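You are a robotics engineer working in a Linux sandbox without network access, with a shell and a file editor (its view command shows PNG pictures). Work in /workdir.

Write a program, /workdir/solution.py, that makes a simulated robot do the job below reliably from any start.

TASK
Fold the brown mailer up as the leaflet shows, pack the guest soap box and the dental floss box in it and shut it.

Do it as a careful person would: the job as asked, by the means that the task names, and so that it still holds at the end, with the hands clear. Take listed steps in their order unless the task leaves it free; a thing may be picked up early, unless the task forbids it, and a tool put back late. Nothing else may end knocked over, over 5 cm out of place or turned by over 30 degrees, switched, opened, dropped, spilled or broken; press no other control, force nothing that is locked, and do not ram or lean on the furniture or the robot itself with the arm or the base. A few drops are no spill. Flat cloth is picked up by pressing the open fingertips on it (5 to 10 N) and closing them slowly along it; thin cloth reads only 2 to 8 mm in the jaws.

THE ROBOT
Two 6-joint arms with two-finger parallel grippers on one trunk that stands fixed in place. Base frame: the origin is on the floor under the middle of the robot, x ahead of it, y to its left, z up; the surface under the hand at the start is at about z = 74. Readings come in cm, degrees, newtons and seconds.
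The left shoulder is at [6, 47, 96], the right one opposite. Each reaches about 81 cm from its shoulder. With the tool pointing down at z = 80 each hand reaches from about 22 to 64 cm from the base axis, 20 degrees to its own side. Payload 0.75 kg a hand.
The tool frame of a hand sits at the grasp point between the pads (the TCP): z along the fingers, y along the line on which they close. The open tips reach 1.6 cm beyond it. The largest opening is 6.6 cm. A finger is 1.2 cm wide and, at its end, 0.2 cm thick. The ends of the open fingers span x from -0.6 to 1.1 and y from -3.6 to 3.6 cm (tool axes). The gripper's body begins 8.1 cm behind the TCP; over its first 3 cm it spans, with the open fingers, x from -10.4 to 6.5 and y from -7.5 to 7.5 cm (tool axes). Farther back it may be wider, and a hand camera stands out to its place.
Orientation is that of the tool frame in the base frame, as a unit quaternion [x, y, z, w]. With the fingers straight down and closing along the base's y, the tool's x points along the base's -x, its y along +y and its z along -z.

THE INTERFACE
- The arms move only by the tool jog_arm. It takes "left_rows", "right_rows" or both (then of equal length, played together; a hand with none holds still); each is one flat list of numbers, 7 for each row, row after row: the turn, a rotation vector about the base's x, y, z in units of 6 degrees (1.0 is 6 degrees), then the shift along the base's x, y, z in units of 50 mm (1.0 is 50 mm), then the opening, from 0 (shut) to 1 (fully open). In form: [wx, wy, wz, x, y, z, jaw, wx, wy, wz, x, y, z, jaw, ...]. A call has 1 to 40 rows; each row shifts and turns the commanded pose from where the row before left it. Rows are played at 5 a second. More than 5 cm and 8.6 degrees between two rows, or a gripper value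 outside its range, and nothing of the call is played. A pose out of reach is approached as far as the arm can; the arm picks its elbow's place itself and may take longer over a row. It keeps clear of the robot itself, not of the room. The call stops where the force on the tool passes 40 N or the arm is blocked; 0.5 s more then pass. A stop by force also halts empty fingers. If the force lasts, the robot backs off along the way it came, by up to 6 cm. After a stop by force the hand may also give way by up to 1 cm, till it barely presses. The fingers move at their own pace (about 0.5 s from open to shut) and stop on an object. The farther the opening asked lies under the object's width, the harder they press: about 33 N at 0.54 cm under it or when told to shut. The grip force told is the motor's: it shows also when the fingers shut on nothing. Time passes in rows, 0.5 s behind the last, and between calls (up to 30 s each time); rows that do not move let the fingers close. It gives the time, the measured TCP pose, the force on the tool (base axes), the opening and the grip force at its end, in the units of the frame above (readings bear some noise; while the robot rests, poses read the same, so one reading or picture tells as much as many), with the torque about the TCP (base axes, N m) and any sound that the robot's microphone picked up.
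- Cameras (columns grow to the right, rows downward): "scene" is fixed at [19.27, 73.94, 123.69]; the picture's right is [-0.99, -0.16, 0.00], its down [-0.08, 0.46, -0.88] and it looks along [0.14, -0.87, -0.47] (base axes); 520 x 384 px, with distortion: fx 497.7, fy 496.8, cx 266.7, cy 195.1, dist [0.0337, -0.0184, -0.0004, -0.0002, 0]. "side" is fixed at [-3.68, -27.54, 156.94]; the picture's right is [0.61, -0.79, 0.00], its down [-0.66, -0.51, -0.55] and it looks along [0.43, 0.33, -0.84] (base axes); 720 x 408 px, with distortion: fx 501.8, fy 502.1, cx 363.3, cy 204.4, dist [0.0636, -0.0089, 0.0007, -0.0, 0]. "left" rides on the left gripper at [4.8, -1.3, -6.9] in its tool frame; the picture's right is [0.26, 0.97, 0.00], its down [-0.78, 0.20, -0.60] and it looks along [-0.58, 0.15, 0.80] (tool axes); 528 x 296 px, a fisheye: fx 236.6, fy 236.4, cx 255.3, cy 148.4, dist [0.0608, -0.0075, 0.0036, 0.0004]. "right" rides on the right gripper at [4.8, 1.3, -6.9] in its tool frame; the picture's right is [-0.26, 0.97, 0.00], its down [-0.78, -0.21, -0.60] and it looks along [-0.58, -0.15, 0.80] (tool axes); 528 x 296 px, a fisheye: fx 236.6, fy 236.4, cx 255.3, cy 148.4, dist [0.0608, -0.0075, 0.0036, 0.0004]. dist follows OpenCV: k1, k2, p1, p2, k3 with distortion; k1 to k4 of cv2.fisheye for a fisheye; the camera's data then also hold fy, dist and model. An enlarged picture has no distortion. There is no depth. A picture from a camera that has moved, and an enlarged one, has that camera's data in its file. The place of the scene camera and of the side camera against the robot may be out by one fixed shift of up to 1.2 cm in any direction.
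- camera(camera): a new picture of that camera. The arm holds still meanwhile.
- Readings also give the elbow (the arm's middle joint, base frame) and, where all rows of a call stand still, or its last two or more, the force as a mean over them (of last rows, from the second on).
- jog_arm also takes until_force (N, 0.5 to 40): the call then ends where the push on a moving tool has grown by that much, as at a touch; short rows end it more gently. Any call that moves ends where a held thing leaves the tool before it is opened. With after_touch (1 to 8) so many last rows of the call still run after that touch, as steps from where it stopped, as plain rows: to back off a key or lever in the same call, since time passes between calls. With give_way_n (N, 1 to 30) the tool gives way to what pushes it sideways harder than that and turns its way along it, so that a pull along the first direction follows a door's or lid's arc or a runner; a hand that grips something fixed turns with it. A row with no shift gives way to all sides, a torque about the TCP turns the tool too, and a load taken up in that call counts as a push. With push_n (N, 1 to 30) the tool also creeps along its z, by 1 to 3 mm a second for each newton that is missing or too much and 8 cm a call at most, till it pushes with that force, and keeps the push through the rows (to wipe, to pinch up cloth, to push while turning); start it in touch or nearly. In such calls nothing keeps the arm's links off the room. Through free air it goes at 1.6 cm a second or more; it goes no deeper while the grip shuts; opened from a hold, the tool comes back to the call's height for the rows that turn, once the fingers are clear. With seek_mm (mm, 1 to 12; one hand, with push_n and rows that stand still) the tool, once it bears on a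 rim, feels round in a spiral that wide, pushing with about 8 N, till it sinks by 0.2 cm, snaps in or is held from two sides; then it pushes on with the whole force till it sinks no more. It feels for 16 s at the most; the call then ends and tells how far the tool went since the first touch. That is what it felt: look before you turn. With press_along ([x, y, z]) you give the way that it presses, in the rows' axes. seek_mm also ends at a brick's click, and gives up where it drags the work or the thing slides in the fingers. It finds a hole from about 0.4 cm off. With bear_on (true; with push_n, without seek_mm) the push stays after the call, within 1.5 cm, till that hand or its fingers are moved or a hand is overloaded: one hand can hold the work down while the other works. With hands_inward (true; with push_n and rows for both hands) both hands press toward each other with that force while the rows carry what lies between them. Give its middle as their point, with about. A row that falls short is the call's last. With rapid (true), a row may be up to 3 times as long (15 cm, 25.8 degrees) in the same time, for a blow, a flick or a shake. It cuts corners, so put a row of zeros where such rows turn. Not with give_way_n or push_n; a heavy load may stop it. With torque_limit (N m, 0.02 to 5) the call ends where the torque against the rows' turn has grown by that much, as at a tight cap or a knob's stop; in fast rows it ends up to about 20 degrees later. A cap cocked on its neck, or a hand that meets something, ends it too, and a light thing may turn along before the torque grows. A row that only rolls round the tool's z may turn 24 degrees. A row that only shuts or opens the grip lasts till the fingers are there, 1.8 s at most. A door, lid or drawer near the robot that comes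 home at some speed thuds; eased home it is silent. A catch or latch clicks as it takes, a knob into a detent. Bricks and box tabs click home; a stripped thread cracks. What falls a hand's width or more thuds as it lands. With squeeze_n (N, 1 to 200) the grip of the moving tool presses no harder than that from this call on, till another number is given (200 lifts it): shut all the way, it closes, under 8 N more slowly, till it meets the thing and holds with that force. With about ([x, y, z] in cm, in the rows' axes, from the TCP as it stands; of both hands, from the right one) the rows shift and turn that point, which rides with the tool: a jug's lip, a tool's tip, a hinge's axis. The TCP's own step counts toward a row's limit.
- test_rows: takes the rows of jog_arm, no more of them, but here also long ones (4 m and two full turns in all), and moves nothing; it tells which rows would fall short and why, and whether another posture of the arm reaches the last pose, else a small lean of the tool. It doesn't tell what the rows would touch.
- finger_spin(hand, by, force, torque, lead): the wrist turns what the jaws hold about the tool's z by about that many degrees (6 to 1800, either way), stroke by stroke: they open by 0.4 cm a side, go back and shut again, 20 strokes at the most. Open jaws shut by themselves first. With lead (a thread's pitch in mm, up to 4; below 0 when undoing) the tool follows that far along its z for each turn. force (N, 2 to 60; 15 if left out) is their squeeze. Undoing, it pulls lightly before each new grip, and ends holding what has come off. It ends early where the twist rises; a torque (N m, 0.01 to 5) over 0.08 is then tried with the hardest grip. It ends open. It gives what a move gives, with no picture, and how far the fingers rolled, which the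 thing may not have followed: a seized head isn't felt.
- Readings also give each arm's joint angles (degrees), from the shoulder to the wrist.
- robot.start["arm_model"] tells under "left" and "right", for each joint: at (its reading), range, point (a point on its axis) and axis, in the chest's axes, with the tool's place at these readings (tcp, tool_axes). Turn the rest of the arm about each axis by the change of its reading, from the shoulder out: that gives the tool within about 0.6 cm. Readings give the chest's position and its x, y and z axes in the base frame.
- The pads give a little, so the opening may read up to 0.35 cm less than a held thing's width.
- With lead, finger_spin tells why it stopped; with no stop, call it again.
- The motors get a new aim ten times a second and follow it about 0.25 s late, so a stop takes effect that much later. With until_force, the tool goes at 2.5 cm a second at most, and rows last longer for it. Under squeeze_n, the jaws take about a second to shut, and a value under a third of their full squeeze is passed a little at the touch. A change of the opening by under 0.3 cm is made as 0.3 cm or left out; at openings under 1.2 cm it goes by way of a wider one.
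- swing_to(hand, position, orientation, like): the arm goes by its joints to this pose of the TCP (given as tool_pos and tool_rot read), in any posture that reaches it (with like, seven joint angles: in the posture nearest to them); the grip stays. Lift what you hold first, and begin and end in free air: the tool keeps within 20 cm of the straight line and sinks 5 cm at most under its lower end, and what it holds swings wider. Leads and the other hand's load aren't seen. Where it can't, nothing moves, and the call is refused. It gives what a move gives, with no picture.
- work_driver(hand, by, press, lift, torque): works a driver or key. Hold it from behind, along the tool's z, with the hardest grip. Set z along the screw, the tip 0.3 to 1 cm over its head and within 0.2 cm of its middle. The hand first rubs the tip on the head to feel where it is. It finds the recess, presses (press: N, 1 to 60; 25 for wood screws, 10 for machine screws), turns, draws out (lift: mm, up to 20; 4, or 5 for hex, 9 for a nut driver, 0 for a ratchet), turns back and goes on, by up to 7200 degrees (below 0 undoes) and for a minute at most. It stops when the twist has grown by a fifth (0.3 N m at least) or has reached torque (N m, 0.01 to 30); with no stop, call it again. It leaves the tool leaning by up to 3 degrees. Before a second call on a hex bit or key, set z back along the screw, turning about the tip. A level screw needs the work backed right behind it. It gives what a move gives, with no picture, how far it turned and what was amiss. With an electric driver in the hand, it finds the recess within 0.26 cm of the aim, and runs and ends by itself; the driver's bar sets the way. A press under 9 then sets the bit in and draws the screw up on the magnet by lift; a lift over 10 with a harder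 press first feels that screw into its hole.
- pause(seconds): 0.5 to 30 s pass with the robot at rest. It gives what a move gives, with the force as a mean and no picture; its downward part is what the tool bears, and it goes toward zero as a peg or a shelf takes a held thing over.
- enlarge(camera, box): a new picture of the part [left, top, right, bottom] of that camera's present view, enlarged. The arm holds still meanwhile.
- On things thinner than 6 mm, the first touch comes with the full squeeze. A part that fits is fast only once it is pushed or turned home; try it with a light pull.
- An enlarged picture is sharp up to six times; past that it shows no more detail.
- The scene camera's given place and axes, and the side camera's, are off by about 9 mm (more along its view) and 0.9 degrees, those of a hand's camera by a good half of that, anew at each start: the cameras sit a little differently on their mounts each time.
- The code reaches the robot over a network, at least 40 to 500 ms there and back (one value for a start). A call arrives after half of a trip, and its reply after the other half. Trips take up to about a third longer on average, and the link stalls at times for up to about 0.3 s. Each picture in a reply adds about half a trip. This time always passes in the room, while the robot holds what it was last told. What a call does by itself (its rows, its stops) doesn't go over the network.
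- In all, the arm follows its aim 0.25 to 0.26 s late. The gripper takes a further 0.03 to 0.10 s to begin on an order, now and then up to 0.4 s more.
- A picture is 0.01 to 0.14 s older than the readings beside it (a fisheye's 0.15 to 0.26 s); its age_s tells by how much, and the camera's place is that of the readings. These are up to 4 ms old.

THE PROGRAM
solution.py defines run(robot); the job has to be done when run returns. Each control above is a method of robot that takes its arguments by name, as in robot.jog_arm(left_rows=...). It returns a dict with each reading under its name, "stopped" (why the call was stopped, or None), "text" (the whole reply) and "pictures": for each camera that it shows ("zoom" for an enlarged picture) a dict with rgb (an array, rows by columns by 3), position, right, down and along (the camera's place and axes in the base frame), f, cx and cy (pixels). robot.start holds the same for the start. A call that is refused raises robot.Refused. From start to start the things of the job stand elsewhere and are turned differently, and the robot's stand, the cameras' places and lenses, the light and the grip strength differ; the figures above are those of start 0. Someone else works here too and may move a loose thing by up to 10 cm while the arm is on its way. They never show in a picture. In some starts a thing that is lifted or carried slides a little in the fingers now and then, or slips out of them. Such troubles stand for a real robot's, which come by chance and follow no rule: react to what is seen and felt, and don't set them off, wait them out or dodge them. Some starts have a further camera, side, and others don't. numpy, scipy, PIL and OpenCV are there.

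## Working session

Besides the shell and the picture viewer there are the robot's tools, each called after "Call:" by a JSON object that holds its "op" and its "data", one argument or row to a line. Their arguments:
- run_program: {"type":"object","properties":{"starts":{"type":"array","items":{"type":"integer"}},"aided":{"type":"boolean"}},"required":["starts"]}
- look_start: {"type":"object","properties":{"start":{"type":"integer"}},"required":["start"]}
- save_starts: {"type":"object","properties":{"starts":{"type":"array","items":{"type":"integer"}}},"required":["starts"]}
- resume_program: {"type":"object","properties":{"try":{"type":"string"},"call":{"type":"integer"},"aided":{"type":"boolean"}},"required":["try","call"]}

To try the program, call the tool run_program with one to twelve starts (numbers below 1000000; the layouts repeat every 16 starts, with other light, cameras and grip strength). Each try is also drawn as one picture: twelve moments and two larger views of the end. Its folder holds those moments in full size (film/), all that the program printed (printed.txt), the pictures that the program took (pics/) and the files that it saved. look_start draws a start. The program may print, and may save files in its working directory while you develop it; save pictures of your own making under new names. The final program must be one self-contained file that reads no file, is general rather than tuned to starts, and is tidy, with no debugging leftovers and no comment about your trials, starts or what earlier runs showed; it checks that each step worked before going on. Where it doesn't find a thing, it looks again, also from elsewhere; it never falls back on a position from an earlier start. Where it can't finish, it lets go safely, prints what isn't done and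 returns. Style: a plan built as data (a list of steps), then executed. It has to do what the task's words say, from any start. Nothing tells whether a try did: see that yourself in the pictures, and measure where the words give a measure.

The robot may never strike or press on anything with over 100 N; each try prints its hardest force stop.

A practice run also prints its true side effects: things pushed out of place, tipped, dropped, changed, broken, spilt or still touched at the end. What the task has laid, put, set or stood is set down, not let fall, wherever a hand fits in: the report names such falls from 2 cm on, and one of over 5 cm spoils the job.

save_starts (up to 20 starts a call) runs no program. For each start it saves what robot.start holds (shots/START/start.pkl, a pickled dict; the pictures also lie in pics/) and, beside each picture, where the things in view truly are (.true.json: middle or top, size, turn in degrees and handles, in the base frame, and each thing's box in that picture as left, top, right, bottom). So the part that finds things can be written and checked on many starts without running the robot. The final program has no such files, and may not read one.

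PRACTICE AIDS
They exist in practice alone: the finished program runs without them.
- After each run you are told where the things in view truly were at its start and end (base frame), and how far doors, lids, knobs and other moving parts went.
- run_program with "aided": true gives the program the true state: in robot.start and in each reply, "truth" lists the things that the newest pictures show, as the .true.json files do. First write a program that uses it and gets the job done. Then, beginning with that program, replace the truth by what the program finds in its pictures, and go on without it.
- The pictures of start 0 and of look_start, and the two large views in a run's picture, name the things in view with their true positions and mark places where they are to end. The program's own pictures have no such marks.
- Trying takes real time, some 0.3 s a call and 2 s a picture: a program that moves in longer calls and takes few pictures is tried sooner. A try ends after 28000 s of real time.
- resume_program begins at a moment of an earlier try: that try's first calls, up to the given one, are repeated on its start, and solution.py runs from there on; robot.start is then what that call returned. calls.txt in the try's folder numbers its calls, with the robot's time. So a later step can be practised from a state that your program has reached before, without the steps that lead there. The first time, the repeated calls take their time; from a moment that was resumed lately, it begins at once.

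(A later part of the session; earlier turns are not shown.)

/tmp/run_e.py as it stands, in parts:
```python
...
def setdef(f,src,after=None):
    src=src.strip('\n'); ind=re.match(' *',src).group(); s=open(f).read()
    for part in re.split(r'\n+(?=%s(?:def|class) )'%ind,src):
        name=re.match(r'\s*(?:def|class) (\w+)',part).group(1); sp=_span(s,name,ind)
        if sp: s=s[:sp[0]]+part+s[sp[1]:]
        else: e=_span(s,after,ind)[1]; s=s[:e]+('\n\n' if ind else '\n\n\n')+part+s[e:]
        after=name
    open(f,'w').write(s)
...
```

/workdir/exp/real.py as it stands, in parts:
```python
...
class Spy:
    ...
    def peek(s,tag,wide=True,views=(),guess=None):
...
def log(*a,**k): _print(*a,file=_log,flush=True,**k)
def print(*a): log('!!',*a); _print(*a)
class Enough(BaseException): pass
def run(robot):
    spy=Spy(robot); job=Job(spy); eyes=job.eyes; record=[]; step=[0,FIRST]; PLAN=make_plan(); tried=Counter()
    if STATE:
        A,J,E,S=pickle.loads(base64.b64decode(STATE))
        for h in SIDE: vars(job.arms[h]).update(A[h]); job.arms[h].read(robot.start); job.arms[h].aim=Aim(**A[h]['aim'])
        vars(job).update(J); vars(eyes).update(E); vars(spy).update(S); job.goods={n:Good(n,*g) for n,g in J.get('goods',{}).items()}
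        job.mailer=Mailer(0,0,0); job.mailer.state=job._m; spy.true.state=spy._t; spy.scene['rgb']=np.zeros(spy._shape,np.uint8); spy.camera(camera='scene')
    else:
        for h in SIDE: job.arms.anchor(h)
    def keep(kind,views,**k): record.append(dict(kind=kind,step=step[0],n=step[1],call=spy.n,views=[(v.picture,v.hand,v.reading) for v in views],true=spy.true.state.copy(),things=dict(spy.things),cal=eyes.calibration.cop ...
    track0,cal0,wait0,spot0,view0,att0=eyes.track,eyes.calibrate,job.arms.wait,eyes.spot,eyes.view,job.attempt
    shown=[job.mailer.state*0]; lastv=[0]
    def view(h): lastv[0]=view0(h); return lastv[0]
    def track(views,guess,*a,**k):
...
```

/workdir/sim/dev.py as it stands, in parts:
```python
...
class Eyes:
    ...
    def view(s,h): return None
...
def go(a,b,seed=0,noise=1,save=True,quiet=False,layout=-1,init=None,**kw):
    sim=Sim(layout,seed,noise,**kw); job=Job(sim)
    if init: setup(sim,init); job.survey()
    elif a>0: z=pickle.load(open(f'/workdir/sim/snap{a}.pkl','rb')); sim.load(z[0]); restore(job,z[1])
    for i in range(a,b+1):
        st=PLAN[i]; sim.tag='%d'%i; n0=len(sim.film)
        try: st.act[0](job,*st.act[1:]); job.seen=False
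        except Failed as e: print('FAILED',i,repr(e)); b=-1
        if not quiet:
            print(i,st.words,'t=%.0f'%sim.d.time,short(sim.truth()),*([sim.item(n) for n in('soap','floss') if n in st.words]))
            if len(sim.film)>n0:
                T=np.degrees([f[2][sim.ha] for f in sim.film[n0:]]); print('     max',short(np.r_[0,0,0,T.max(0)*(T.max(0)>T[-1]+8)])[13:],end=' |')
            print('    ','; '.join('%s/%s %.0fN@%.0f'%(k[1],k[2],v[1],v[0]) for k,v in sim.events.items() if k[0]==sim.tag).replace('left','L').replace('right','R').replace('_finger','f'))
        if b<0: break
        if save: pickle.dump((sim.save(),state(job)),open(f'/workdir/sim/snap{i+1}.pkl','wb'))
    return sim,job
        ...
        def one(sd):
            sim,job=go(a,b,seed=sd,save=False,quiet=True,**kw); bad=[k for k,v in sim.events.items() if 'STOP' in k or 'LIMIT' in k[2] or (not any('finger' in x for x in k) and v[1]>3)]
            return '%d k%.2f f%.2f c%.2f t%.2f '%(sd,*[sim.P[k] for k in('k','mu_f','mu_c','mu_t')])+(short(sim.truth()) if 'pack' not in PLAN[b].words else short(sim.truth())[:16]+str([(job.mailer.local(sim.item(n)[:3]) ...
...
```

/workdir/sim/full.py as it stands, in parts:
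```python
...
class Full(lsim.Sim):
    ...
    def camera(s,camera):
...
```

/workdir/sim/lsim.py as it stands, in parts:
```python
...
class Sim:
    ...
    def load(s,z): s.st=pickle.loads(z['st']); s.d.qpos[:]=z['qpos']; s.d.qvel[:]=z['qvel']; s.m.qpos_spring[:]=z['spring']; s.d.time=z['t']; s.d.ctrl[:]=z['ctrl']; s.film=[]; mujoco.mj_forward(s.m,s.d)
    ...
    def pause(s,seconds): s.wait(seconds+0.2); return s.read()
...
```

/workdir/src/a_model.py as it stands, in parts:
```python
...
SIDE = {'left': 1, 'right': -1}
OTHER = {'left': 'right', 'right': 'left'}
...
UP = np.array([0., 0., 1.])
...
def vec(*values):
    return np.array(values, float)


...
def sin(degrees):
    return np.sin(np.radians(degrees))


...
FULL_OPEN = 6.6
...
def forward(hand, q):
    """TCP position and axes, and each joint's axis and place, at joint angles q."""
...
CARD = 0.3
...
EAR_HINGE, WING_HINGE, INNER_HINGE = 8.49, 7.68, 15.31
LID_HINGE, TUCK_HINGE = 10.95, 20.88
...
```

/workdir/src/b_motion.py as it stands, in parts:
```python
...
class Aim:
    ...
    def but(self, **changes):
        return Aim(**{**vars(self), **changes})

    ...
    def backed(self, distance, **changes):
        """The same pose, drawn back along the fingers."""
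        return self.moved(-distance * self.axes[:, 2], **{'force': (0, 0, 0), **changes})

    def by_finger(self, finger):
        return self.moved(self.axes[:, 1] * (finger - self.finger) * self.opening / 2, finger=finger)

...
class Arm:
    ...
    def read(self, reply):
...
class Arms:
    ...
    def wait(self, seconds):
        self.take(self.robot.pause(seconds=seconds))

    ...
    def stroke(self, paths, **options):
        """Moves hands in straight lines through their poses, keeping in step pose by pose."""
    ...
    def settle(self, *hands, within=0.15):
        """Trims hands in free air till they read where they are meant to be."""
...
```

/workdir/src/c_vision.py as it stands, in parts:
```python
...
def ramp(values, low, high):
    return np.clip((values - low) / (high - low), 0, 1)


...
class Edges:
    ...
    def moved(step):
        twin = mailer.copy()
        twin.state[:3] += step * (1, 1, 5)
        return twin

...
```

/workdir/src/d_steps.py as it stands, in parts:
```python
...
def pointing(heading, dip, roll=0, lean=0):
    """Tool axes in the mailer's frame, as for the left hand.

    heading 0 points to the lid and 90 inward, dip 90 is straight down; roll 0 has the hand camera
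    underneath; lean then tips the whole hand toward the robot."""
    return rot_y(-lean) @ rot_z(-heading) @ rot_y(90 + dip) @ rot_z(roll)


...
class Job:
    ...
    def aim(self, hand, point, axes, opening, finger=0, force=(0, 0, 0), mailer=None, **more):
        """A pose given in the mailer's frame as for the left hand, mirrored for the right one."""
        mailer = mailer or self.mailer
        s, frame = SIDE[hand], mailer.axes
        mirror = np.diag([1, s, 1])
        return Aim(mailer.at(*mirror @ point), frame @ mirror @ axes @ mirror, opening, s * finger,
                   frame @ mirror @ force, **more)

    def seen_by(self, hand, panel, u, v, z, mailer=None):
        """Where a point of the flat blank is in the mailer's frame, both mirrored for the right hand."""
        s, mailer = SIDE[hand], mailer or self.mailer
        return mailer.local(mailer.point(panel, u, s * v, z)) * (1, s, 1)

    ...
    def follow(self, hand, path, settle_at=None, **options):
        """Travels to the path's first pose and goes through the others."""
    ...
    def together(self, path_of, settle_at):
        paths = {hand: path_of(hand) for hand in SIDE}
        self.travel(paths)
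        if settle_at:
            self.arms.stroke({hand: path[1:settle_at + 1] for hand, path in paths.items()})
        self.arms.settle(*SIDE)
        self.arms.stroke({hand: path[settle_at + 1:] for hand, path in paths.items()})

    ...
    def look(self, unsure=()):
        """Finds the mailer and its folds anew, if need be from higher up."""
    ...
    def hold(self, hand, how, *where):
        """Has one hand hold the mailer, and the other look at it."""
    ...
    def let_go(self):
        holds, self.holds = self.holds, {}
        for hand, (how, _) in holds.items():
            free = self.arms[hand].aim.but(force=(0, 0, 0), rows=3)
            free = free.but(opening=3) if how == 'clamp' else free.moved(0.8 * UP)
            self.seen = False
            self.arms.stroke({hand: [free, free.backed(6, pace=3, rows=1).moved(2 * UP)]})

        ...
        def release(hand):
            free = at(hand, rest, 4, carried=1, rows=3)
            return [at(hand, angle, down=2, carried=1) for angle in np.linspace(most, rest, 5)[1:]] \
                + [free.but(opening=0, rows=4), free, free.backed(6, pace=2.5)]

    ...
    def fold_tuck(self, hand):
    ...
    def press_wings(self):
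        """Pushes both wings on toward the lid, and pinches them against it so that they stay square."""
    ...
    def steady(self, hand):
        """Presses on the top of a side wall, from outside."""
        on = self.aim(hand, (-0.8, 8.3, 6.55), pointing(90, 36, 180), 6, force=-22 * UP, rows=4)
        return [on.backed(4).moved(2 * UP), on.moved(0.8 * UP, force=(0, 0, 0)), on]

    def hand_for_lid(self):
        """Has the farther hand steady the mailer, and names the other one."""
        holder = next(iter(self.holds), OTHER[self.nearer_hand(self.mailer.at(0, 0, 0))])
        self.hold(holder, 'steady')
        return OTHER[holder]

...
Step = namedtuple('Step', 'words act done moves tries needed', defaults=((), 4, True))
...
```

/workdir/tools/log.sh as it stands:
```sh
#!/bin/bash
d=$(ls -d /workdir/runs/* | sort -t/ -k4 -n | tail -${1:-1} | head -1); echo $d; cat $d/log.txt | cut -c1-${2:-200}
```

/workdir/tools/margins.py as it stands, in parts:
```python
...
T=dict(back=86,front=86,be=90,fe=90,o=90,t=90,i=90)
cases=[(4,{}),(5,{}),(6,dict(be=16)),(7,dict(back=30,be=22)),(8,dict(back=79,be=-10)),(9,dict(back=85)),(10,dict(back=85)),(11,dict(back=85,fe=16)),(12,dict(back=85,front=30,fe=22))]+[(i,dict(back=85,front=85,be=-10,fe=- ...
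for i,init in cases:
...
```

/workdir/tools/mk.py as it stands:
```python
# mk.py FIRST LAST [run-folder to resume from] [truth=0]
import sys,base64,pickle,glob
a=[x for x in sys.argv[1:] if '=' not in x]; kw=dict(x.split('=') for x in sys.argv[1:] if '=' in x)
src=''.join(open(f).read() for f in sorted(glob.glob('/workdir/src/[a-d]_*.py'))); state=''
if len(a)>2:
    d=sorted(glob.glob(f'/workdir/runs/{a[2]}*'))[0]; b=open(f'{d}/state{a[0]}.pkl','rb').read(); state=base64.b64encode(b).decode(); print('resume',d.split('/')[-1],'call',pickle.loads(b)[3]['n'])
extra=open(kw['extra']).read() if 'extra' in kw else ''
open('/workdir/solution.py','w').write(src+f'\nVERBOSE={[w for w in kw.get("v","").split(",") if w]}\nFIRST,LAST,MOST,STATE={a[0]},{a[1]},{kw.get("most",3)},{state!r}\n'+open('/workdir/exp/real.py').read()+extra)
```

```bash
cd /workdir && export OMP_NUM_THREADS=1; I="init=back=86,front=86,be=90,fe=90,o=(90,90),t=(90,90),i=(90,90),w=93,tuck=72,x=41"
for s in 1 5 7 10 20 13; do (python3 sim/dev.py 29 30 "$I" seed=$s | grep "max" | sed 's/[lr][bf]e=[0-9]* //g' | cut -c1-220 > /tmp/s$s) & [ $((s%2)) = 0 ] && wait; done; wait; tail /tmp/s1 /tmp/s5 /tmp/s7 /tmp/s10 /tmp/s20 /tmp/s13 | grep -v '^$'
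```

```text
==> /tmp/s1 <==
     max  lid=67 |     L top/Lf 17N@12; lid/Rf 2N@25
     max  lid=86 tuck=118 |     L top/Lf 12N@35; Rf/tuck 6N@48; L wing/Lf 5N@56; lid/Rf 14N@56
==> /tmp/s5 <==
     max  lid=60 |     R top/Rf 11N@12; R outer/Rf 10N@12; Lf/lid 3N@25
     max  lid=86 tuck=118 |     R outer/Rf 17N@34; R top/Rf 7N@34; Lf/tuck 6N@44; Lf/lid 15N@55
==> /tmp/s7 <==
     max  lid=60 |     L top/Lf 13N@12; lid/Rf 2N@26
     max  lid=86 tuck=118 |     L top/Lf 7N@36; Rf/tuck 8N@49; L wing/Lf 5N@54; lid/Rf 16N@57
==> /tmp/s10 <==
     max  lid=60 |     L top/Lf 21N@12; lid/Rf 3N@26
     max  lid=88 tuck=102 |     L top/Lf 20N@36; Rf/tuck 15N@47; lid/Rf 21N@50
==> /tmp/s20 <==
     max  lid=60 lw=112 ri=97 |     L top/Lf 24N@11; lid/Rf 7N@23; L wing/Lf 11N@23
     max  lid=88 tuck=117 lw=104 |     L top/Lf 27N@32; L wing/Lf 17N@32; Rf/tuck 8N@44; lid/Rf 19N@49
==> /tmp/s13 <==
     max   |     R top/Rf 19N@11; STOP/stopped in row 1 (L hand): th 40N@24
```

```bash
cd /workdir && export OMP_NUM_THREADS=1 && cp -r src keep/src_060 && sed -n '/    def track/,/^    def spot/p' src/c_vision.py && tools/e <<'EOF'
setdef(D,'''    def steady(self, hand):
        """Presses on the top of a side wall; the lower fingertip, set against the wall, places the upper one."""
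        on = self.aim(hand, (-0.8, 8.05, 6.1), pointing(90, 27, -90), 1.5, -1, -18 * UP, rows=4)
        above = on.moved(0.65 * UP, force=(0, 0, 0), pace=0.6)
        beside = above.moved(2 * SIDE[hand] * self.mailer.axes[:, 1])
        return [beside.backed(3), beside, above, on]
''')
sub(D,"""    def fold_tuck(self, hand):
        self.hold(OTHER[hand], 'clamp')
""","""    def fold_tuck(self):
        \"\"\"Grips the tuck flap and turns it forward.\"\"\"
        hand = self.hand_for_lid()
""")
sub(D,"""        self.arms.wait(3)
        self.arms.stroke({hand: [at(115), at(95), at(78), at(78, 3, rows=3), at(78, 3).backed(7, pace=2.5)]})
        self.mailer['tuck'] = 75""","""        self.arms.wait(1)
        self.arms.stroke({hand: [at(100), at(84), at(68), at(68, 3, rows=3), at(68, 3).backed(7, pace=2.5)]})
        self.mailer['tuck'] = 62""")
sub(D,"np.linspace(start, 130, 10)], 0)","np.linspace(start, 118, 9)], 0)")
setdef(D,'''    def press_flaps(self, flaps, spot, dip, most, rest):
        """Each hand pushes its flap on toward the lid, and pinches it against the lid so that it stays square."""
        axes = pointing(90, dip, 0, self.mailer['back'] + self.mailer['lid'] - 90)

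        def at(hand, angle, behind=0.15, **more):
            point = self.seen_by(hand, flaps[hand], *spot, CARD / 2 - behind, self.mailer.but({flaps[hand]: angle}))
            opening = 3.7 * sin(angle) + CARD + np.interp(angle, (100, 135), (1.2, 0))
            return self.aim(hand, point, axes, opening, -1, **{'pace': 0.8, **more})

        def fold(hand):
            start = self.mailer[flaps[hand]]
            return [at(hand, start, 1).backed(6), at(hand, start, 1, pace=1.5)] \\
                + [at(hand, angle) for angle in np.linspace(start, most, 10)]

        self.together(fold, 1, flaps)
        self.arms.wait(7)
        self.arms.stroke({hand: [at(hand, angle, rows=3) for angle in (140, 120, 100, rest - 8)]
                          + [at(hand, rest - 8).backed(8, pace=2)] for hand in flaps})
        self.mailer = self.mailer.but(dict.fromkeys(flaps.values(), rest))

    def press_tuck(self):
        self.press_flaps({self.hand_for_lid(): 'tuck'}, (TUCK_HINGE + 3.7, 2.5), 58, 152, 86)
''',after='bend_wings')
setdef(D,'''    def press_wings(self):
        self.let_go()
        self.look()
        self.press_flaps({hand: hand + ' wing' for hand in SIDE}, (LID_HINGE + 5.4, WING_HINGE + 3.7), 15, 161, 93)
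''')
sub(D,"""    def together(self, path_of, settle_at):
        paths = {hand: path_of(hand) for hand in SIDE}""","""    def together(self, path_of, settle_at, hands=SIDE):
        paths = {hand: path_of(hand) for hand in hands}""")
sub(D,"        self.arms.settle(*SIDE)\n","        self.arms.settle(*hands)\n")
sub(D,"""Step('fold the tuck flap', (Job.fold_tuck, 'right'), (Job.is_folded, 55, 'tuck'), ['tuck']),""",
"""Step('bend the tuck flap', (Job.fold_tuck,), (Job.is_folded, 30, 'tuck'), ['tuck']),
                   Step('square the tuck flap', (Job.press_tuck,), (Job.is_folded, 68, 'tuck'), ['tuck']),""")
EOF
sed -i 's/(27,dict(T,tuck=72,lid=6)),(28,dict(T,tuck=72,w=45,lid=6)),(29,dict(T,tuck=72,w=92,lid=3)),(30,dict(T,tuck=72,w=92,lid=37))/(27,dict(T,tuck=62,lid=6)),(27,dict(T,tuck=50,lid=45,w=92)),(28,dict(T,tuck=86,lid=6)),(29,dict(T,tuck=86,w=45,lid=6)),(30,dict(T,tuck=86,w=92,lid=3)),(31,dict(T,tuck=86,w=92,lid=37))/' tools/margins.py; python3 tools/margins.py 26 27 28 29 30 31
I="init=back=88,front=88,be=90,fe=90,o=(90,90),t=(90,90),i=(90,90),x=41"
python3 sim/dev.py 26 31 "$I" seed=2 | sed 's/[lr][bf]e=[0-9]* //g; s/[lr][oti]=[0-9]* //g' | cut -c1-200
```

```text
    def track(self, views, guess, unsure=(), hidden=()):
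        """The mailer as it is seen, given how it is expected, which parts may be otherwise and which do not show."""
        doubt = doubts(0.6, 3, [0.3 if crease in hidden else 4 for crease in CREASES])

        def fitted(start):
            mailer, _, share = fit_mailer(views, start, doubt, self.calibration)
            return likeness(views, mailer), share, mailer

        def better(best, start):
            if np.all(np.abs(start.state - best[2].state) < doubts(0.3, 2, 5)):
                return best
            rival = fitted(start)
            return rival if rival[0] > best[0] + 4 else best

        best = fitted(guess)
        for _ in range(3):
            before = best
            for part in unsure:
                best = better(best, max(other_shapes(best[2], part), key=lambda shape: likeness(views, shape)))
            if best[1] < SURE_SHARE:
                best = better(best, other_place(views, best[2]))
                best = better(best, other_place(views, guess))
            if best is before:
                break
        return best[2], best[1]
27 square the tuck flap 0,0,0:rsing=1 -2,2,-4:lsing=-1 -2,-2,4:rsing=-1 2,2,-4:lsing=-5 2,-2,4:rsing=-5
30 lower the lid 2,2,-4:lreach=1 2,-2,4:rreach=1
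26 bend the tuck flap t=35 M 42.2 0.4 -0 | front=88 back=91 tuck=62 ri=89
     max  tuck=114 |     R outer/Rf 6N@13; R top/Rf 18N@13; Lf/tuck 47N@24
27 square the tuck flap t=57 M 42.2 0.4 -0 | front=88 back=90 lid=3 tuck=80 ri=89
     max  lid=13 tuck=136 |     R top/Rf 9N@35; Lf/tuck 12N@43; Lf/lid 14N@45; R outer/Rf 1N@45
28 bend the wings t=82 M 43.1 -0.2 2 | front=88 back=91 lid=3 tuck=79 lw=45 rw=50 ri=90
     max  lw=82 rw=90 |     R top/Rf 9N@57; R outer/Rf 2N@57; L wing/Lf 61N@71; R wing/Rf 56N@71
29 square the wings t=105 M 42.6 0.2 -4 | front=88 back=90 lid=3 tuck=79 lw=93 rw=84 ri=90
     max  lw=156 rw=143 |     L wing/Lf 9N@90; R wing/Rf 8N@90; Lf/lid 7N@93; lid/Rf 6N@93
30 lower the lid t=135 M 41.9 -0.8 -9 | front=88 back=91 lid=12 tuck=79 lw=92 rw=84 ri=90
     max  lid=28 |     L outer/Lf 8N@114; L top/Lf 17N@114; lid/Rf 28N@125; Rf/tuck 4N@128
FAILED 31 Bumped('stopped in row 4 (right hand): the force on the tool passed its limit')
31 shut the lid t=153 M 41.9 -0.8 -9 | front=88 back=91 lid=12 tuck=80 lw=92 rw=83 ri=90
     max   |     L outer/Lf 4N@135; L top/Lf 9N@135; R/LIMIT9 0N@147; STOP/stopped in row 4 (R hand): t 40N@152; Rf/tuck 1N@152; lid/Rf 0N@152
```

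```bash
cd /workdir && export OMP_NUM_THREADS=1 && tools/e <<'EOF'
setdef(D,'''    def press_flaps(self, flaps, hinge, span, dip, most, rest):
        """Each hand pushes its flap on toward the lid, and pinches its edge against the lid so that it stays square."""
        axes = pointing(90, dip, 0, self.mailer['back'] + self.mailer['lid'] - 90)

        def at(hand, angle, behind=0.15, **more):
            part = np.interp(angle, (110, 135), (0.75, 1))
            spot, shape = hinge + part * vec(*span), self.mailer.but({flaps[hand]: angle})
            opening = part * max(span) * sin(angle) + CARD + np.interp(angle, (125, 150), (1, 0))
            return self.aim(hand, self.seen_by(hand, flaps[hand], *spot, CARD / 2 - behind, shape), axes, opening, -1,
                            **{'pace': 0.8, **more}).backed(-1.3 * ramp(angle, 130, 150))

        def fold(hand):
            start = self.mailer[flaps[hand]]
            return [at(hand, start, 1).backed(6), at(hand, start, 1, pace=1.5)] \\
                + [at(hand, angle) for angle in np.linspace(start, most, 12)]

        self.together(fold, 1, flaps)
        self.arms.wait(7)
        self.arms.stroke({hand: [at(hand, angle, rows=3) for angle in (145, 130, 110, rest - 8)]
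                          + [at(hand, rest - 8).backed(8, pace=2)] for hand in flaps})
        self.mailer = self.mailer.but(dict.fromkeys(flaps.values(), rest))
''')
setdef(D,'''    def press_tuck(self):
        dip = np.interp(self.mailer['lid'], (10, 30), (58, 76))
        self.press_flaps({self.hand_for_lid(): 'tuck'}, (TUCK_HINGE, 2.5), (5.16, 0), dip, 152, 86)
''')
sub(D,"(LID_HINGE + 5.4, WING_HINGE + 3.7), 15, 161, 93)","(LID_HINGE + 5.6, WING_HINGE), (0, 4.9), 15, 164, 95)")
sub(D,"else 84, *wings)","else 87, *wings)")
EOF
python3 tools/margins.py 27 29
I="init=back=88,front=88,be=90,fe=90,o=(90,90),t=(90,90),i=(90,90),x=41"
python3 sim/dev.py 26 31 "$I" seed=2 | sed 's/[lr][bf]e=[0-9]* //g; s/[lr][oti]=[0-9]* *//g' | cut -c1-200 | tail -n +3 &  python3 sim/dev.py 26 31 "$I" seed=5 mu_f=1.5 | sed 's/[lr][bf]e=[0-9]* //g; s/[lr][oti]=[0-9]* *//g' | cut -c1-200 | tail -n +3 > /tmp/o2; wait; cat /tmp/o2
```

```text
27 square the tuck flap t=58 M 42.5 9.0 7 | front=88 back=85 tuck=111 
     max  lid=9 tuck=152 |     R top/Rf 23N@35; Lf/tuck 16N@43; R outer/Rf 1N@45; Lf/lid 12N@46
28 bend the wings t=82 M 43.3 10.9 -0 | front=89 back=90 tuck=89 lw=48 rw=47 
     max  tuck=111 lw=87 rw=85 |     Lf/lid 7N@58; Lf/tuck 7N@58; L wing/Lf 59N@71; R wing/Rf 57N@71
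29 square the wings t=104 M 44.6 -1.5 -0 | front=89 back=89 tuck=88 lw=75 rw=100 
     max  lw=160 rw=160 |     L wing/Lf 45N@90; R wing/Rf 10N@90; Lf/lid 48N@92; lid/Rf 16N@92; Lf/tuck 3N@92
FAILED 30 Failed('the mailer has slipped from under the hand')
30 lower the lid t=117 M 34.1 10.4 -100 | front=89 back=85 lid=9 tuck=88 lw=76 rw=160 
     max   |     R wing/Rf 91N@104; lid/Rf 88N@104; Rf/tuck 2N@109
27 square the tuck flap t=57 M 42.0 5.0 -10 | front=86 back=83 lid=-10 tuck=90 
     max  lid=15 tuck=154 |     R top/Rf 31N@33; Lf/tuck 34N@42; R outer/Rf 8N@45; Lf/lid 32N@48
28 bend the wings t=80 M 42.1 14.0 -16 | front=86 back=88 lid=19 tuck=84 lw=39 rw=46 
     max  lid=47 tuck=116 lw=77 rw=89 |     Lf/lid 31N@57; Lf/tuck 17N@57; R top/Rf 20N@57; L wing/Lf 55N@59; R wing/Rf 64N@70; R/LIMIT1 7N@73; platform/R_roll 20N@80
29 square the wings t=105 M 46.3 26.5 -15 | front=86 back=88 lid=19 tuck=83 lw=87 rw=89 
     max  lid=29 lw=160 rw=160 |     platform/R_roll 63N@80; L wing/Lf 88N@90; R wing/Rf 11N@90; Lf/lid 41N@93; lid/Rf 14N@93; Lf/tuck 41N@93
FAILED 30 Failed('the mailer has slipped from under the hand')
30 lower the lid t=116 M 45.0 26.5 -9 | front=86 back=91 lid=22 tuck=84 lw=88 rw=89 
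     max   |     Lf/lid 1N@105; L wing/Lf 0N@105
```

```bash
cd /workdir && export OMP_NUM_THREADS=1 && tools/e <<'EOF'
sub(D,"""        self.arms.stroke({hand: [at(hand, angle, rows=3) for angle in (145, 130, 110, rest - 8)]
                          + [at(hand, rest - 8).backed(8, pace=2)] for hand in flaps})
""","""        self.arms.stroke({hand: release(hand) for hand in flaps})
""")
sub(D,"""        self.together(fold, 1, flaps)
""","""        def release(hand):
            pinch = at(hand, most).by_finger(SIDE[hand])
            free = pinch.moved(0.5 * SIDE[hand] * pinch.axes[:, 1], opening=FULL_OPEN, rows=8)
            return [free, free.but(rows=2), free.backed(11, pace=2)]

        self.together(fold, 1, flaps)
""")
EOF
I="init=back=88,front=88,be=90,fe=90,o=(90,90),t=(90,90),i=(90,90),x=41"
python3 sim/dev.py 26 31 "$I" seed=2 | sed 's/[lr][bf]e=[0-9]* //g; s/[lr][oti]=[0-9]* *//g' | cut -c1-200 | tail -n +3 &  python3 sim/dev.py 26 31 "$I" seed=5 mu_f=1.5 | sed 's/[lr][bf]e=[0-9]* //g; s/[lr][oti]=[0-9]* *//g' | cut -c1-200 | tail -n +3 > /tmp/o2; wait; cat /tmp/o2
```

```text
27 square the tuck flap t=58 M 42.2 0.4 -0 | front=88 back=89 tuck=90 
     max  lid=9 tuck=152 |     R top/Rf 10N@35; Lf/tuck 16N@43; R outer/Rf 1N@45; Lf/lid 10N@46
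28 bend the wings t=82 M 42.5 0.1 -1 | front=88 back=89 tuck=89 lw=47 rw=47 
     max  lw=86 rw=86 |     R top/Rf 9N@58; R outer/Rf 1N@58; R wing/Rf 42N@71; L wing/Lf 43N@72
29 square the wings t=107 M 43.5 -1.4 -1 | front=88 back=91 tuck=89 lw=96 rw=96 
     max  lw=160 rw=160 |     L wing/Lf 12N@92; R wing/Rf 21N@92; lid/Rf 20N@94; Lf/lid 10N@94; Rf/tuck 4N@94
30 lower the lid t=135 M 36.0 0.2 -30 | front=88 back=91 tuck=89 lw=95 rw=95 
     max   |     lid/Rf 1N@125
FAILED 31 Failed('the mailer has slipped from under the hand')
31 shut the lid t=141 M 36.0 0.2 -30 | front=88 back=90 tuck=89 lw=95 rw=95 
     max   |     
27 square the tuck flap t=57 M 41.0 0.5 -6 | front=86 back=88 lid=3 tuck=84 
     max  lid=15 tuck=154 |     R top/Rf 19N@33; Lf/tuck 9N@42; R outer/Rf 8N@45; Lf/lid 8N@48
28 bend the wings t=82 M 41.2 0.1 -4 | front=86 back=89 lid=3 tuck=84 lw=43 rw=46 
     max  lw=84 rw=89 |     R top/Rf 18N@58; R outer/Rf 1N@58; L wing/Lf 50N@71; R wing/Rf 65N@71
29 square the wings t=107 M 41.5 -0.3 -3 | front=86 back=89 lid=3 tuck=84 lw=89 rw=89 
     max  lid=15 lw=160 rw=160 |     L wing/Lf 19N@92; R wing/Rf 20N@92; lid/Rf 16N@95; Lf/lid 14N@95
30 lower the lid t=138 M 41.5 0.3 -3 | front=86 back=91 lid=34 tuck=84 lw=89 rw=89 
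     max  lid=65 |     R outer/Rf 0N@117; R top/Rf 17N@117; Lf/lid 2N@129
31 shut the lid t=171 M 41.9 0.2 -6 | front=85 back=91 lid=65 tuck=99 lw=89 rw=89 
     max  lid=92 tuck=117 |     R top/Rf 17N@138; Lf/tuck 5N@154; Lf/lid 14N@163
```

```bash
cd /workdir && export OMP_NUM_THREADS=1; I="init=back=88,front=88,be=90,fe=90,o=(90,90),t=(90,90),i=(90,90),x=41"
python3 sim/dev.py 26 30 "$I" seed=2 tr=1,112,117.2,1 | sed 's/|.*//' | tail -22; grep -n -i "lock\|latch" sim/lsim.py | cut -c1-250
```

```text
27 square the tuck flap t=58 M 42.2 0.4 -0 
     max  lid=9 tuck=152 
28 bend the wings t=82 M 42.5 0.1 -1 
     max  lw=86 rw=86 
29 square the wings t=107 M 43.5 -1.4 -1 
     max  lw=160 rw=160 
30 lower the lid t=135 M 36.0 0.2 -30 
     max   
112.2 (-1.54 13.98 6.40) (-1.54 13.29 7.73) M 43.5 -1.4 -1 
112.4 (-1.51 13.43 6.11) (-1.52 12.74 7.44) M 43.5 -1.4 -1 
112.6 (-1.55 12.83 5.85) (-1.55 12.15 7.19) M 43.5 -1.4 -1 
112.8 (-1.53 12.32 5.57) (-1.53 11.64 6.91) M 43.5 -1.4 -1 
113.0 (-1.63 12.03 5.41) (-1.64 11.35 6.75) M 43.5 -1.4 -1 
113.6 (-1.54 12.00 5.42) (-1.56 11.32 6.75) M 43.5 -1.4 -1 
113.8 (-1.40 11.65 5.47) (-1.40 10.97 6.80) M 43.5 -1.4 -1 
114.0 (-1.46 10.98 5.49) (-1.46 10.29 6.83) M 43.5 -1.4 -1 
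114.2 (-1.57 10.63 5.46) (-1.56 9.95 6.80) M 43.5 -1.4 -1 
114.4 (-1.72 10.22 5.32) (-1.72 9.53 6.66) M 43.5 -1.4 -1 
114.6 (-1.86 10.25 4.75) (-1.86 9.55 6.07) M 43.5 -1.4 -1 
114.8 (-2.11 10.39 3.92) (-2.09 9.67 5.24) M 43.5 -1.4 -1 
115.0 (-2.42 10.54 3.23) (-2.39 9.81 4.54) M 43.5 -1.4 -1 
115.2 (-2.69 10.68 2.57) (-2.66 9.94 3.88) M 43.5 -1.4 -1 
11:    Refused=Refused; latched=(); said=''
90:            if h not in s.latched and q[i[0]]>83 and q[i[1]]>81 and q[i[1:]].sum()>178: s.latched+=(h,); s.said+='heard: click\n'
91:            if h in s.latched: s.m.qpos_spring[s.ha[i]]=np.pi/2; s.m.jnt_stiffness[s.hj[i]]=s.k0[i]*20
111:        r=dict(clock=s.d.time,stopped=stopped,text=s.said,pictures={}); s.said=''
```

```bash
cd /workdir && export OMP_NUM_THREADS=1 && tools/e <<'EOF'
sub('sim/dev.py',"try: st.act[0](job,*st.act[1:]); job.seen=False","try: st.act[0](job,*st.act[1:]); job.seen=False; i<b and job.look()")
sub('exp/real.py',"vars(job).update(J);","vars(job).update(J); job.secured.update(dict.fromkeys(vars(job).pop('clicked',()),1));")
sub(D,"(0, 4.9), 15, 164, 95)","(0, 4.9), 15, 165, 95)")
EOF
python3 tools/mk.py 24 99 056_start1 v=square,shut,lower most=2
```

```text
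resume 056_start1 call 386
```

Call:
{"op": "resume_program", "data": {
  "try": "056_start1",
  "call": 386,
  "aided": true
}}

```text
start 1: the program ran to its end; ended at 968 s after 147 calls; force stops 0; side effects: none; picture: runs/061_start1/film.png
truly, at the start (base frame, cm): brown mailer middle [32.8, 1.0, 74.1], turned -114.0 degrees; guest soap box middle [45.9, 35.8, 74.9], turned 141.0 degrees; brown mailer inside top [33.2, 0.8, 74.3], turned -114.0 degrees; dental floss box middle [29.4, -27.3, 74.8], turned 27.0 degrees; brown mailer left front ear middle [30.0, 14.0, 74.1], turned to -0.0 degrees (shut 90.0, open 0.0); brown mailer left outer wall middle [37.7, 11.7, 74.1], turned to -0.0 degrees (shut 90.0, open 0.0); brown mailer right wall top middle [26.6, -12.7, 74.1], turned to -0.0 degrees (shut 90.0, open 0.0); brown mailer left wall top middle [39.0, 14.6, 74.1], turned to -0.0 degrees (shut 90.0, open 0.0); brown mailer right inner wall middle [25.3, -15.5, 74.1], turned to -0.0 degrees (shut 90.0, open 0.0); brown mailer right outer wall middle [27.9, -9.7, 74.1], turned to -0.0 degrees (shut 90.0, open 0.0); brown mailer left inner wall middle [40.3, 17.5, 74.1], turned to -0.0 degrees (shut 90.0, open 0.0); brown mailer right front ear middle [21.1, -5.5, 74.1], turned to -0.0 degrees (shut 90.0, open 0.0); brown mailer right back ear middle [35.5, -12.1, 74.1], turned to 0.0 degrees (shut 90.0, open 0.0); brown mailer front wall middle [25.5, 4.3, 74.1], turned to 0.0 degrees (shut 90.0, open 0.0); brown mailer left back ear middle [44.4, 7.5, 74.1], turned to 0.0 degrees (shut 90.0, open 0.0); brown mailer right lid wing middle [43.3, -14.6, 74.1], turned to 0.0 degrees (shut 90.0, open 0.0)
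truly, at the end (base frame, cm): brown mailer middle [40.4, 0.9, 74.1], turned -87.0 degrees; guest soap box middle [41.1, 3.9, 75.2], turned 5.0 degrees; brown mailer inside top [40.8, 0.9, 74.3], turned -87.0 degrees; dental floss box middle [40.8, -2.2, 75.1], turned -174.0 degrees; brown mailer right wall top middle [40.8, -7.7, 79.9], turned to 94.3 degrees (shut 90.0, open 0.0); brown mailer left wall top middle [40.0, 9.4, 79.9], turned to 93.9 degrees (shut 90.0, open 0.0); brown mailer right lid wing middle [40.4, -6.7, 79.8], turned to 92.9 degrees (shut 90.0, open 0.0); brown mailer left lid wing middle [39.6, 8.4, 79.8], turned to 94.5 degrees (shut 90.0, open 0.0); brown mailer right outer wall middle [40.8, -8.0, 77.1], turned to 89.5 degrees (shut 90.0, open 0.0); brown mailer right front ear middle [37.9, -7.8, 76.9], turned to 89.4 degrees (shut 90.0, open 0.0); brown mailer left outer wall middle [39.9, 9.7, 77.1], turned to 89.5 degrees (shut 90.0, open 0.0); brown mailer right inner wall middle [40.8, -7.3, 77.1], turned to 85.0 degrees (shut 90.0, open 0.0); brown mailer left front ear middle [37.0, 9.2, 76.9], turned to 89.4 degrees (shut 90.0, open 0.0); brown mailer left inner wall middle [40.0, 9.0, 77.1], turned to 85.4 degrees (shut 90.0, open 0.0); brown mailer right back ear middle [43.7, -7.5, 76.9], turned to 89.5 degrees (shut 90.0, open 0.0); brown mailer left back ear middle [42.8, 9.5, 76.9], turned to 89.5 degrees (shut 90.0, open 0.0)
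truly, parts that move: brown mailer left front ear turns from 90 (shut) to 0 (open) degrees: -0 at the start, -38.5 to 143.3 on the way, 89.4 at the end; brown mailer left outer wall turns from 90 (shut) to 0 (open) degrees: -0 at the start, -0 to 90.5 on the way, 89.5 at the end; brown mailer right wall top turns from 90 (shut) to 0 (open) degrees: -0 at the start, -0 to 99.1 on the way, 94.3 at the end; brown mailer left wall top turns from 90 (shut) to 0 (open) degrees: -0 at the start, -0 to 94.2 on the way, 93.9 at the end; brown mailer right inner wall turns from 90 (shut) to 0 (open) degrees: -0 at the start, -0 to 99 on the way, 85 at the end; brown mailer right outer wall turns from 90 (shut) to 0 (open) degrees: -0 at the start, -0 to 90.4 on the way, 89.5 at the end; brown mailer left inner wall turns from 90 (shut) to 0 (open) degrees: -0 at the start, -0 to 109.2 on the way, 85.4 at the end; brown mailer right front ear turns from 90 (shut) to 0 (open) degrees: -0 at the start, -39.5 to 142.5 on the way, 89.4 at the end
```

```bash
cd /workdir && tools/log.sh 1 150 | grep -v " err M\| aim "
```

```text
/workdir/runs/061_start1
#25 [26] bend tuck flap t760 c407 M 40.7 -0.6 1.5 | front=89 back=89 tuck=58 lbe=89 lfe=89 lo=89 lt=89 li=89 rbe=89 rfe=89 ro=89 rt=89 ri=89 
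   STOP call 412 stopped in row 17 (right hand): the held thing left the tool; the commanded pose is now the measured one
   wait c414 M 40.6 -0.5 1.0 | front=89 back=89 tuck=153 lbe=90 lfe=90 lo=90 lt=94 li=85 rbe=89 rfe=89 ro=90 rt=80 ri=99 
#26 [27] square tuck flap t784 c419 M 40.9 -0.7 1.9 | tuck=87 
#27 [28] bend wings t816 c436 M 41.3 -0.6 2.3 | tuck=92 lw=47 rw=48 
   wait c443 M 41.8 -3.5 9.0 | tuck=89 lw=162 rw=158 
#28 [29] square wings t840 c448 M 41.9 -3.4 3.6 | lw=98 rw=98 
#29 [3] line mailer up t867 c464 M 41.0 0.5 1.0 |  
   wait c481 M 40.4 0.7 4.0 | lid=70 lw=95 rw=93 rt=94 ri=85 
#30 [30] lower lid t903 c486 M 40.6 0.8 2.8 | lid=39 rw=94 
#31 [31] shut lid t929 c505 M 40.5 0.6 3.8 | lid=61 tuck=103 UNDONE
#32 [31] shut lid t968 c533 M 40.5 0.7 3.7 | lid=68 tuck=112 UNDONE
```

```bash
cd /workdir && grep -A12 "^#30" runs/061_start1/log.txt | cut -c1-120 | tail -11; grep -A9 "^#27" runs/061_start1/log.txt | cut -c1-120 | tail -5; ls runs/061_start1/pics | grep png | tail -12 | tr '\n' ' '; python3 - <<'EOF'
import pickle,numpy as np,sys,glob,cv2
exec(open('/workdir/src/a_model.py').read())
R=pickle.load(open('/workdir/runs/061_start1/views.pkl','rb'))
for r in R[-4:]: print(r['n'],[r['things'].get(n,{}).get('now') for n in('lid','tuck flap','front wall','back wall')],r['fresh']&{'lid','tuck'})
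ims=[np.hstack([v[0]['rgb'] for v in r['views']]) for r in (R[-3],R[-1])]
cv2.imwrite('/workdir/view/a.png',np.vstack(ims)[...,::-1])
EOF
```

```text
      l aim [-4.38  0.49 12.58] d [ 0.03 -0.    0.13] F [-6.  7.  1.] 4.67
      l aim [-3.28  0.    8.82] d [ 0.64  0.76 -0.54] F [ 0. -4.  2.] 3.83
      l aim [-3.28  0.    8.82] d [ 0.64  0.67 -0.46] F [ 2. -2. -0.] 3.83
      l aim [-3.28  0.    8.82] d [ 0.45  0.39 -0.16] F [ 0.  1. -0.] 3.83
      l aim [-3.96  0.    6.43] d [0.26 0.03 0.26] F [2. 0. 4.] 3.86
      l aim [-3.96  0.    6.43] d [0.19 0.04 0.12] F [0. 0. 4.] 3.86
      l aim [-3.96  0.    6.43] d [ 0.02  0.09 -0.03] F [-0.  4.  4.] 3.86
      l aim [-1.95  0.    6.63] d [-0.72 -0.55  0.39] F [2. 0. 6.] 4.86
      l aim [-1.98 -0.    6.11] d [-0.98 -0.37 -0.14] F [ 0.  1. 19.] 4.86
      l aim [-3.13  3.25 14.47] d [-1.19 -0.84  0.23] F [ 5. -8. -3.] 4.83
      r aim [ -0.75 -13.7   11.62] d [-0.11 -0.04 -0.2 ] F [ 8.  4. -6.] 1.51
      l aim [ 3.74  1.73 11.19] d [ 0.02  0.17 -0.08] F [-8.  5.  4.] 1.65
      r aim [ 3.74 -1.73 11.19] d [ 0.47 -0.34 -0.12] F [-6. -6.  4.] 1.7
   wait c443 M 41.8 -3.5 9.0 | tuck=89 lw=162 rw=158 
      l aim [ 5.75 12.36 14.07] d [ 0.05  0.12 -0.36] F [ 7. -3. -5.] 6.59
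      r aim [  5.75 -12.36  14.07] d [ 0.08 -0.1  -0.34] F [ 8.  3. -5.] 6.56
514_right.png 523_left.png 524_right.png 532_zoom.png 536_left.png 537_right.png 555_left.png 556_right.png 566_left.png 567_right.png 584_left.png 585_right.png 29 [39.8, 89.1, 90.3, 90.7] {'tuck', 'lid'}
30 [60.7, 104.7, 89.3, 90.9] set()
31 [59.7, 104.6, 89.3, 90.8] {'tuck', 'lid'}
31 [68.0, 103.8, 89.3, 91.1] set()
```

View /workdir/view/a.png

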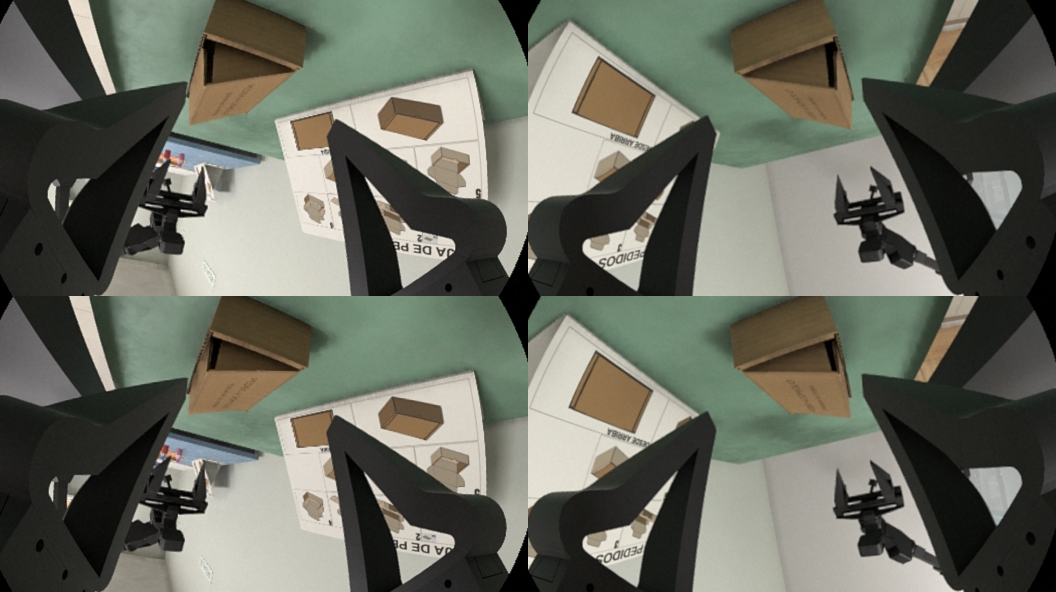

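```bash
cd /workdir && cat > exp/creep.py <<'EOF'

def creep(self):
    hand = self.hand_for_lid(); spy=self.arms.robot
    def atop(lid, press=3.0, **more):
        shape=self.mailer.but({'lid':lid,'back':90})
        return self.aim(hand, self.seen_by(hand,'lid',TUCK_HINGE-2.5,0,-0.15,shape), pointing(90, 66, 0, 10), 5, 1, -press * UP, **{'pace':0.6,**more})
    def show(tag):
        spy.camera(camera=hand); spy.peek(tag,views=[self.eyes.view(hand)],guess=self.mailer); log(tag,[spy.things.get(n,{}).get('now') for n in('lid','tuck flap','front wall','back wall')],'lid' in spy.fresh,round(spy.true['lid'],1))
    self.follow(hand,[atop(50,0).backed(3),atop(52,0)],1)
    for T in (1,20,90):
        self.arms.stroke({hand:[atop(70),atop(80),atop(90),atop(94,20,rows=5)]})
        for _ in range(-(-T//30)): spy.pause(seconds=min(T,30))
        show('held')
        self.arms.stroke({hand:[atop(90,0,rows=8),atop(80,0,rows=10),atop(70,0,rows=10),atop(52,0,rows=10)]})
        show('free %d'%T); spy.pause(seconds=10); show('later')
    raise Enough()
Job.shut_lid=creep
EOF
python3 tools/mk.py 31 99 061_start1 most=2 extra=exp/creep.py
```

```text
resume 061_start1 call 505
```

Call:
{"op": "resume_program", "data": {
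  "try": "061_start1",
  "call": 505,
  "aided": true
}}

```text
start 1: the program ran to its end; ended at 1128 s after 55 calls; force stops 0; side effects: order box flap is still touched; order box right roll is still touched; picture: runs/062_start1/film.png
truly, at the start (base frame, cm): brown mailer middle [32.8, 1.0, 74.1], turned -114.0 degrees; guest soap box middle [45.9, 35.8, 74.9], turned 141.0 degrees; brown mailer inside top [33.2, 0.8, 74.3], turned -114.0 degrees; dental floss box middle [29.4, -27.3, 74.8], turned 27.0 degrees; brown mailer left front ear middle [30.0, 14.0, 74.1], turned to -0.0 degrees (shut 90.0, open 0.0); brown mailer left outer wall middle [37.7, 11.7, 74.1], turned to -0.0 degrees (shut 90.0, open 0.0); brown mailer right wall top middle [26.6, -12.7, 74.1], turned to -0.0 degrees (shut 90.0, open 0.0); brown mailer left wall top middle [39.0, 14.6, 74.1], turned to -0.0 degrees (shut 90.0, open 0.0); brown mailer right inner wall middle [25.3, -15.5, 74.1], turned to -0.0 degrees (shut 90.0, open 0.0); brown mailer right outer wall middle [27.9, -9.7, 74.1], turned to -0.0 degrees (shut 90.0, open 0.0); brown mailer left inner wall middle [40.3, 17.5, 74.1], turned to -0.0 degrees (shut 90.0, open 0.0); brown mailer right front ear middle [21.1, -5.5, 74.1], turned to -0.0 degrees (shut 90.0, open 0.0); brown mailer right back ear middle [35.5, -12.1, 74.1], turned to 0.0 degrees (shut 90.0, open 0.0); brown mailer front wall middle [25.5, 4.3, 74.1], turned to 0.0 degrees (shut 90.0, open 0.0); brown mailer left back ear middle [44.4, 7.5, 74.1], turned to 0.0 degrees (shut 90.0, open 0.0); brown mailer right lid wing middle [43.3, -14.6, 74.1], turned to 0.0 degrees (shut 90.0, open 0.0)
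truly, at the end (base frame, cm): brown mailer middle [40.4, 0.8, 74.1], turned -86.0 degrees; guest soap box middle [41.1, 3.9, 75.2], turned 6.0 degrees; brown mailer inside top [40.8, 0.9, 74.3], turned -86.0 degrees; dental floss box middle [40.8, -2.2, 75.1], turned -173.0 degrees; brown mailer right wall top middle [40.9, -7.6, 79.9], turned to 94.3 degrees (shut 90.0, open 0.0); brown mailer right lid wing middle [40.6, -6.8, 80.9], turned to 92.9 degrees (shut 90.0, open 0.0); brown mailer tuck flap middle [35.1, 0.5, 83.8], turned to 70.4 degrees (shut 90.0, open 0.0); brown mailer right outer wall middle [41.0, -7.9, 77.1], turned to 90.4 degrees (shut 90.0, open 0.0); brown mailer right inner wall middle [40.9, -7.2, 77.1], turned to 85.0 degrees (shut 90.0, open 0.0); brown mailer right front ear middle [38.1, -7.8, 76.9], turned to 90.0 degrees (shut 90.0, open 0.0); brown mailer lid middle [41.2, 0.9, 82.7], turned to 56.4 degrees (shut 90.0, open 0.0); brown mailer front wall middle [35.3, 0.5, 77.0], turned to 90.7 degrees (shut 90.0, open 0.0); brown mailer left lid wing middle [39.6, 8.3, 80.9], turned to 94.5 degrees (shut 90.0, open 0.0); brown mailer left wall top middle [39.8, 9.3, 79.9], turned to 93.9 degrees (shut 90.0, open 0.0); brown mailer back wall middle [45.5, 1.2, 77.1], turned to 90.9 degrees (shut 90.0, open 0.0); brown mailer left front ear middle [37.0, 9.2, 76.9], turned to 89.4 degrees (shut 90.0, open 0.0)
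truly, parts that move: brown mailer left front ear turns from 90 (shut) to 0 (open) degrees: -0 at the start, -0 to 90.1 on the way, 89.4 at the end; brown mailer left outer wall turns from 90 (shut) to 0 (open) degrees: -0 at the start, -0 to 90.5 on the way, 89.6 at the end; brown mailer right wall top turns from 90 (shut) to 0 (open) degrees: -0 at the start, -0 to 94.5 on the way, 94.3 at the end; brown mailer left wall top turns from 90 (shut) to 0 (open) degrees: -0 at the start, -0 to 94.2 on the way, 93.9 at the end; brown mailer right inner wall turns from 90 (shut) to 0 (open) degrees: -0 at the start, -0 to 99 on the way, 85 at the end; brown mailer right outer wall turns from 90 (shut) to 0 (open) degrees: -0 at the start, -0 to 90.4 on the way, 90.4 at the end; brown mailer left inner wall turns from 90 (shut) to 0 (open) degrees: -0 at the start, -0 to 89.2 on the way, 85.4 at the end; brown mailer right front ear turns from 90 (shut) to 0 (open) degrees: -0 at the start, -0 to 90 on the way, 90 at the end
```

```bash
cd /workdir; tools/log.sh 1 150 | grep -v " err M\| aim \|^   [hfl]"
```

```text
/workdir/runs/062_start1
held [86.8, 37.1, 91.3, 90.8] True 86.8
free 1 [55.6, 77.4, 90.8, 91.0] True 55.6
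later [55.5, 77.5, 90.7, 90.9] True 55.5
held [86.9, 33.7, 91.3, 90.9] True 86.9
free 20 [57.4, 71.4, 90.8, 91.0] True 57.4
later [57.4, 71.6, 90.7, 90.8] True 57.4
held [87.0, 31.8, 91.3, 90.8] True 87.0
free 90 [56.4, 70.4, 90.8, 91.0] True 56.4
later [56.4, 70.4, 90.7, 90.9] True 56.4
```

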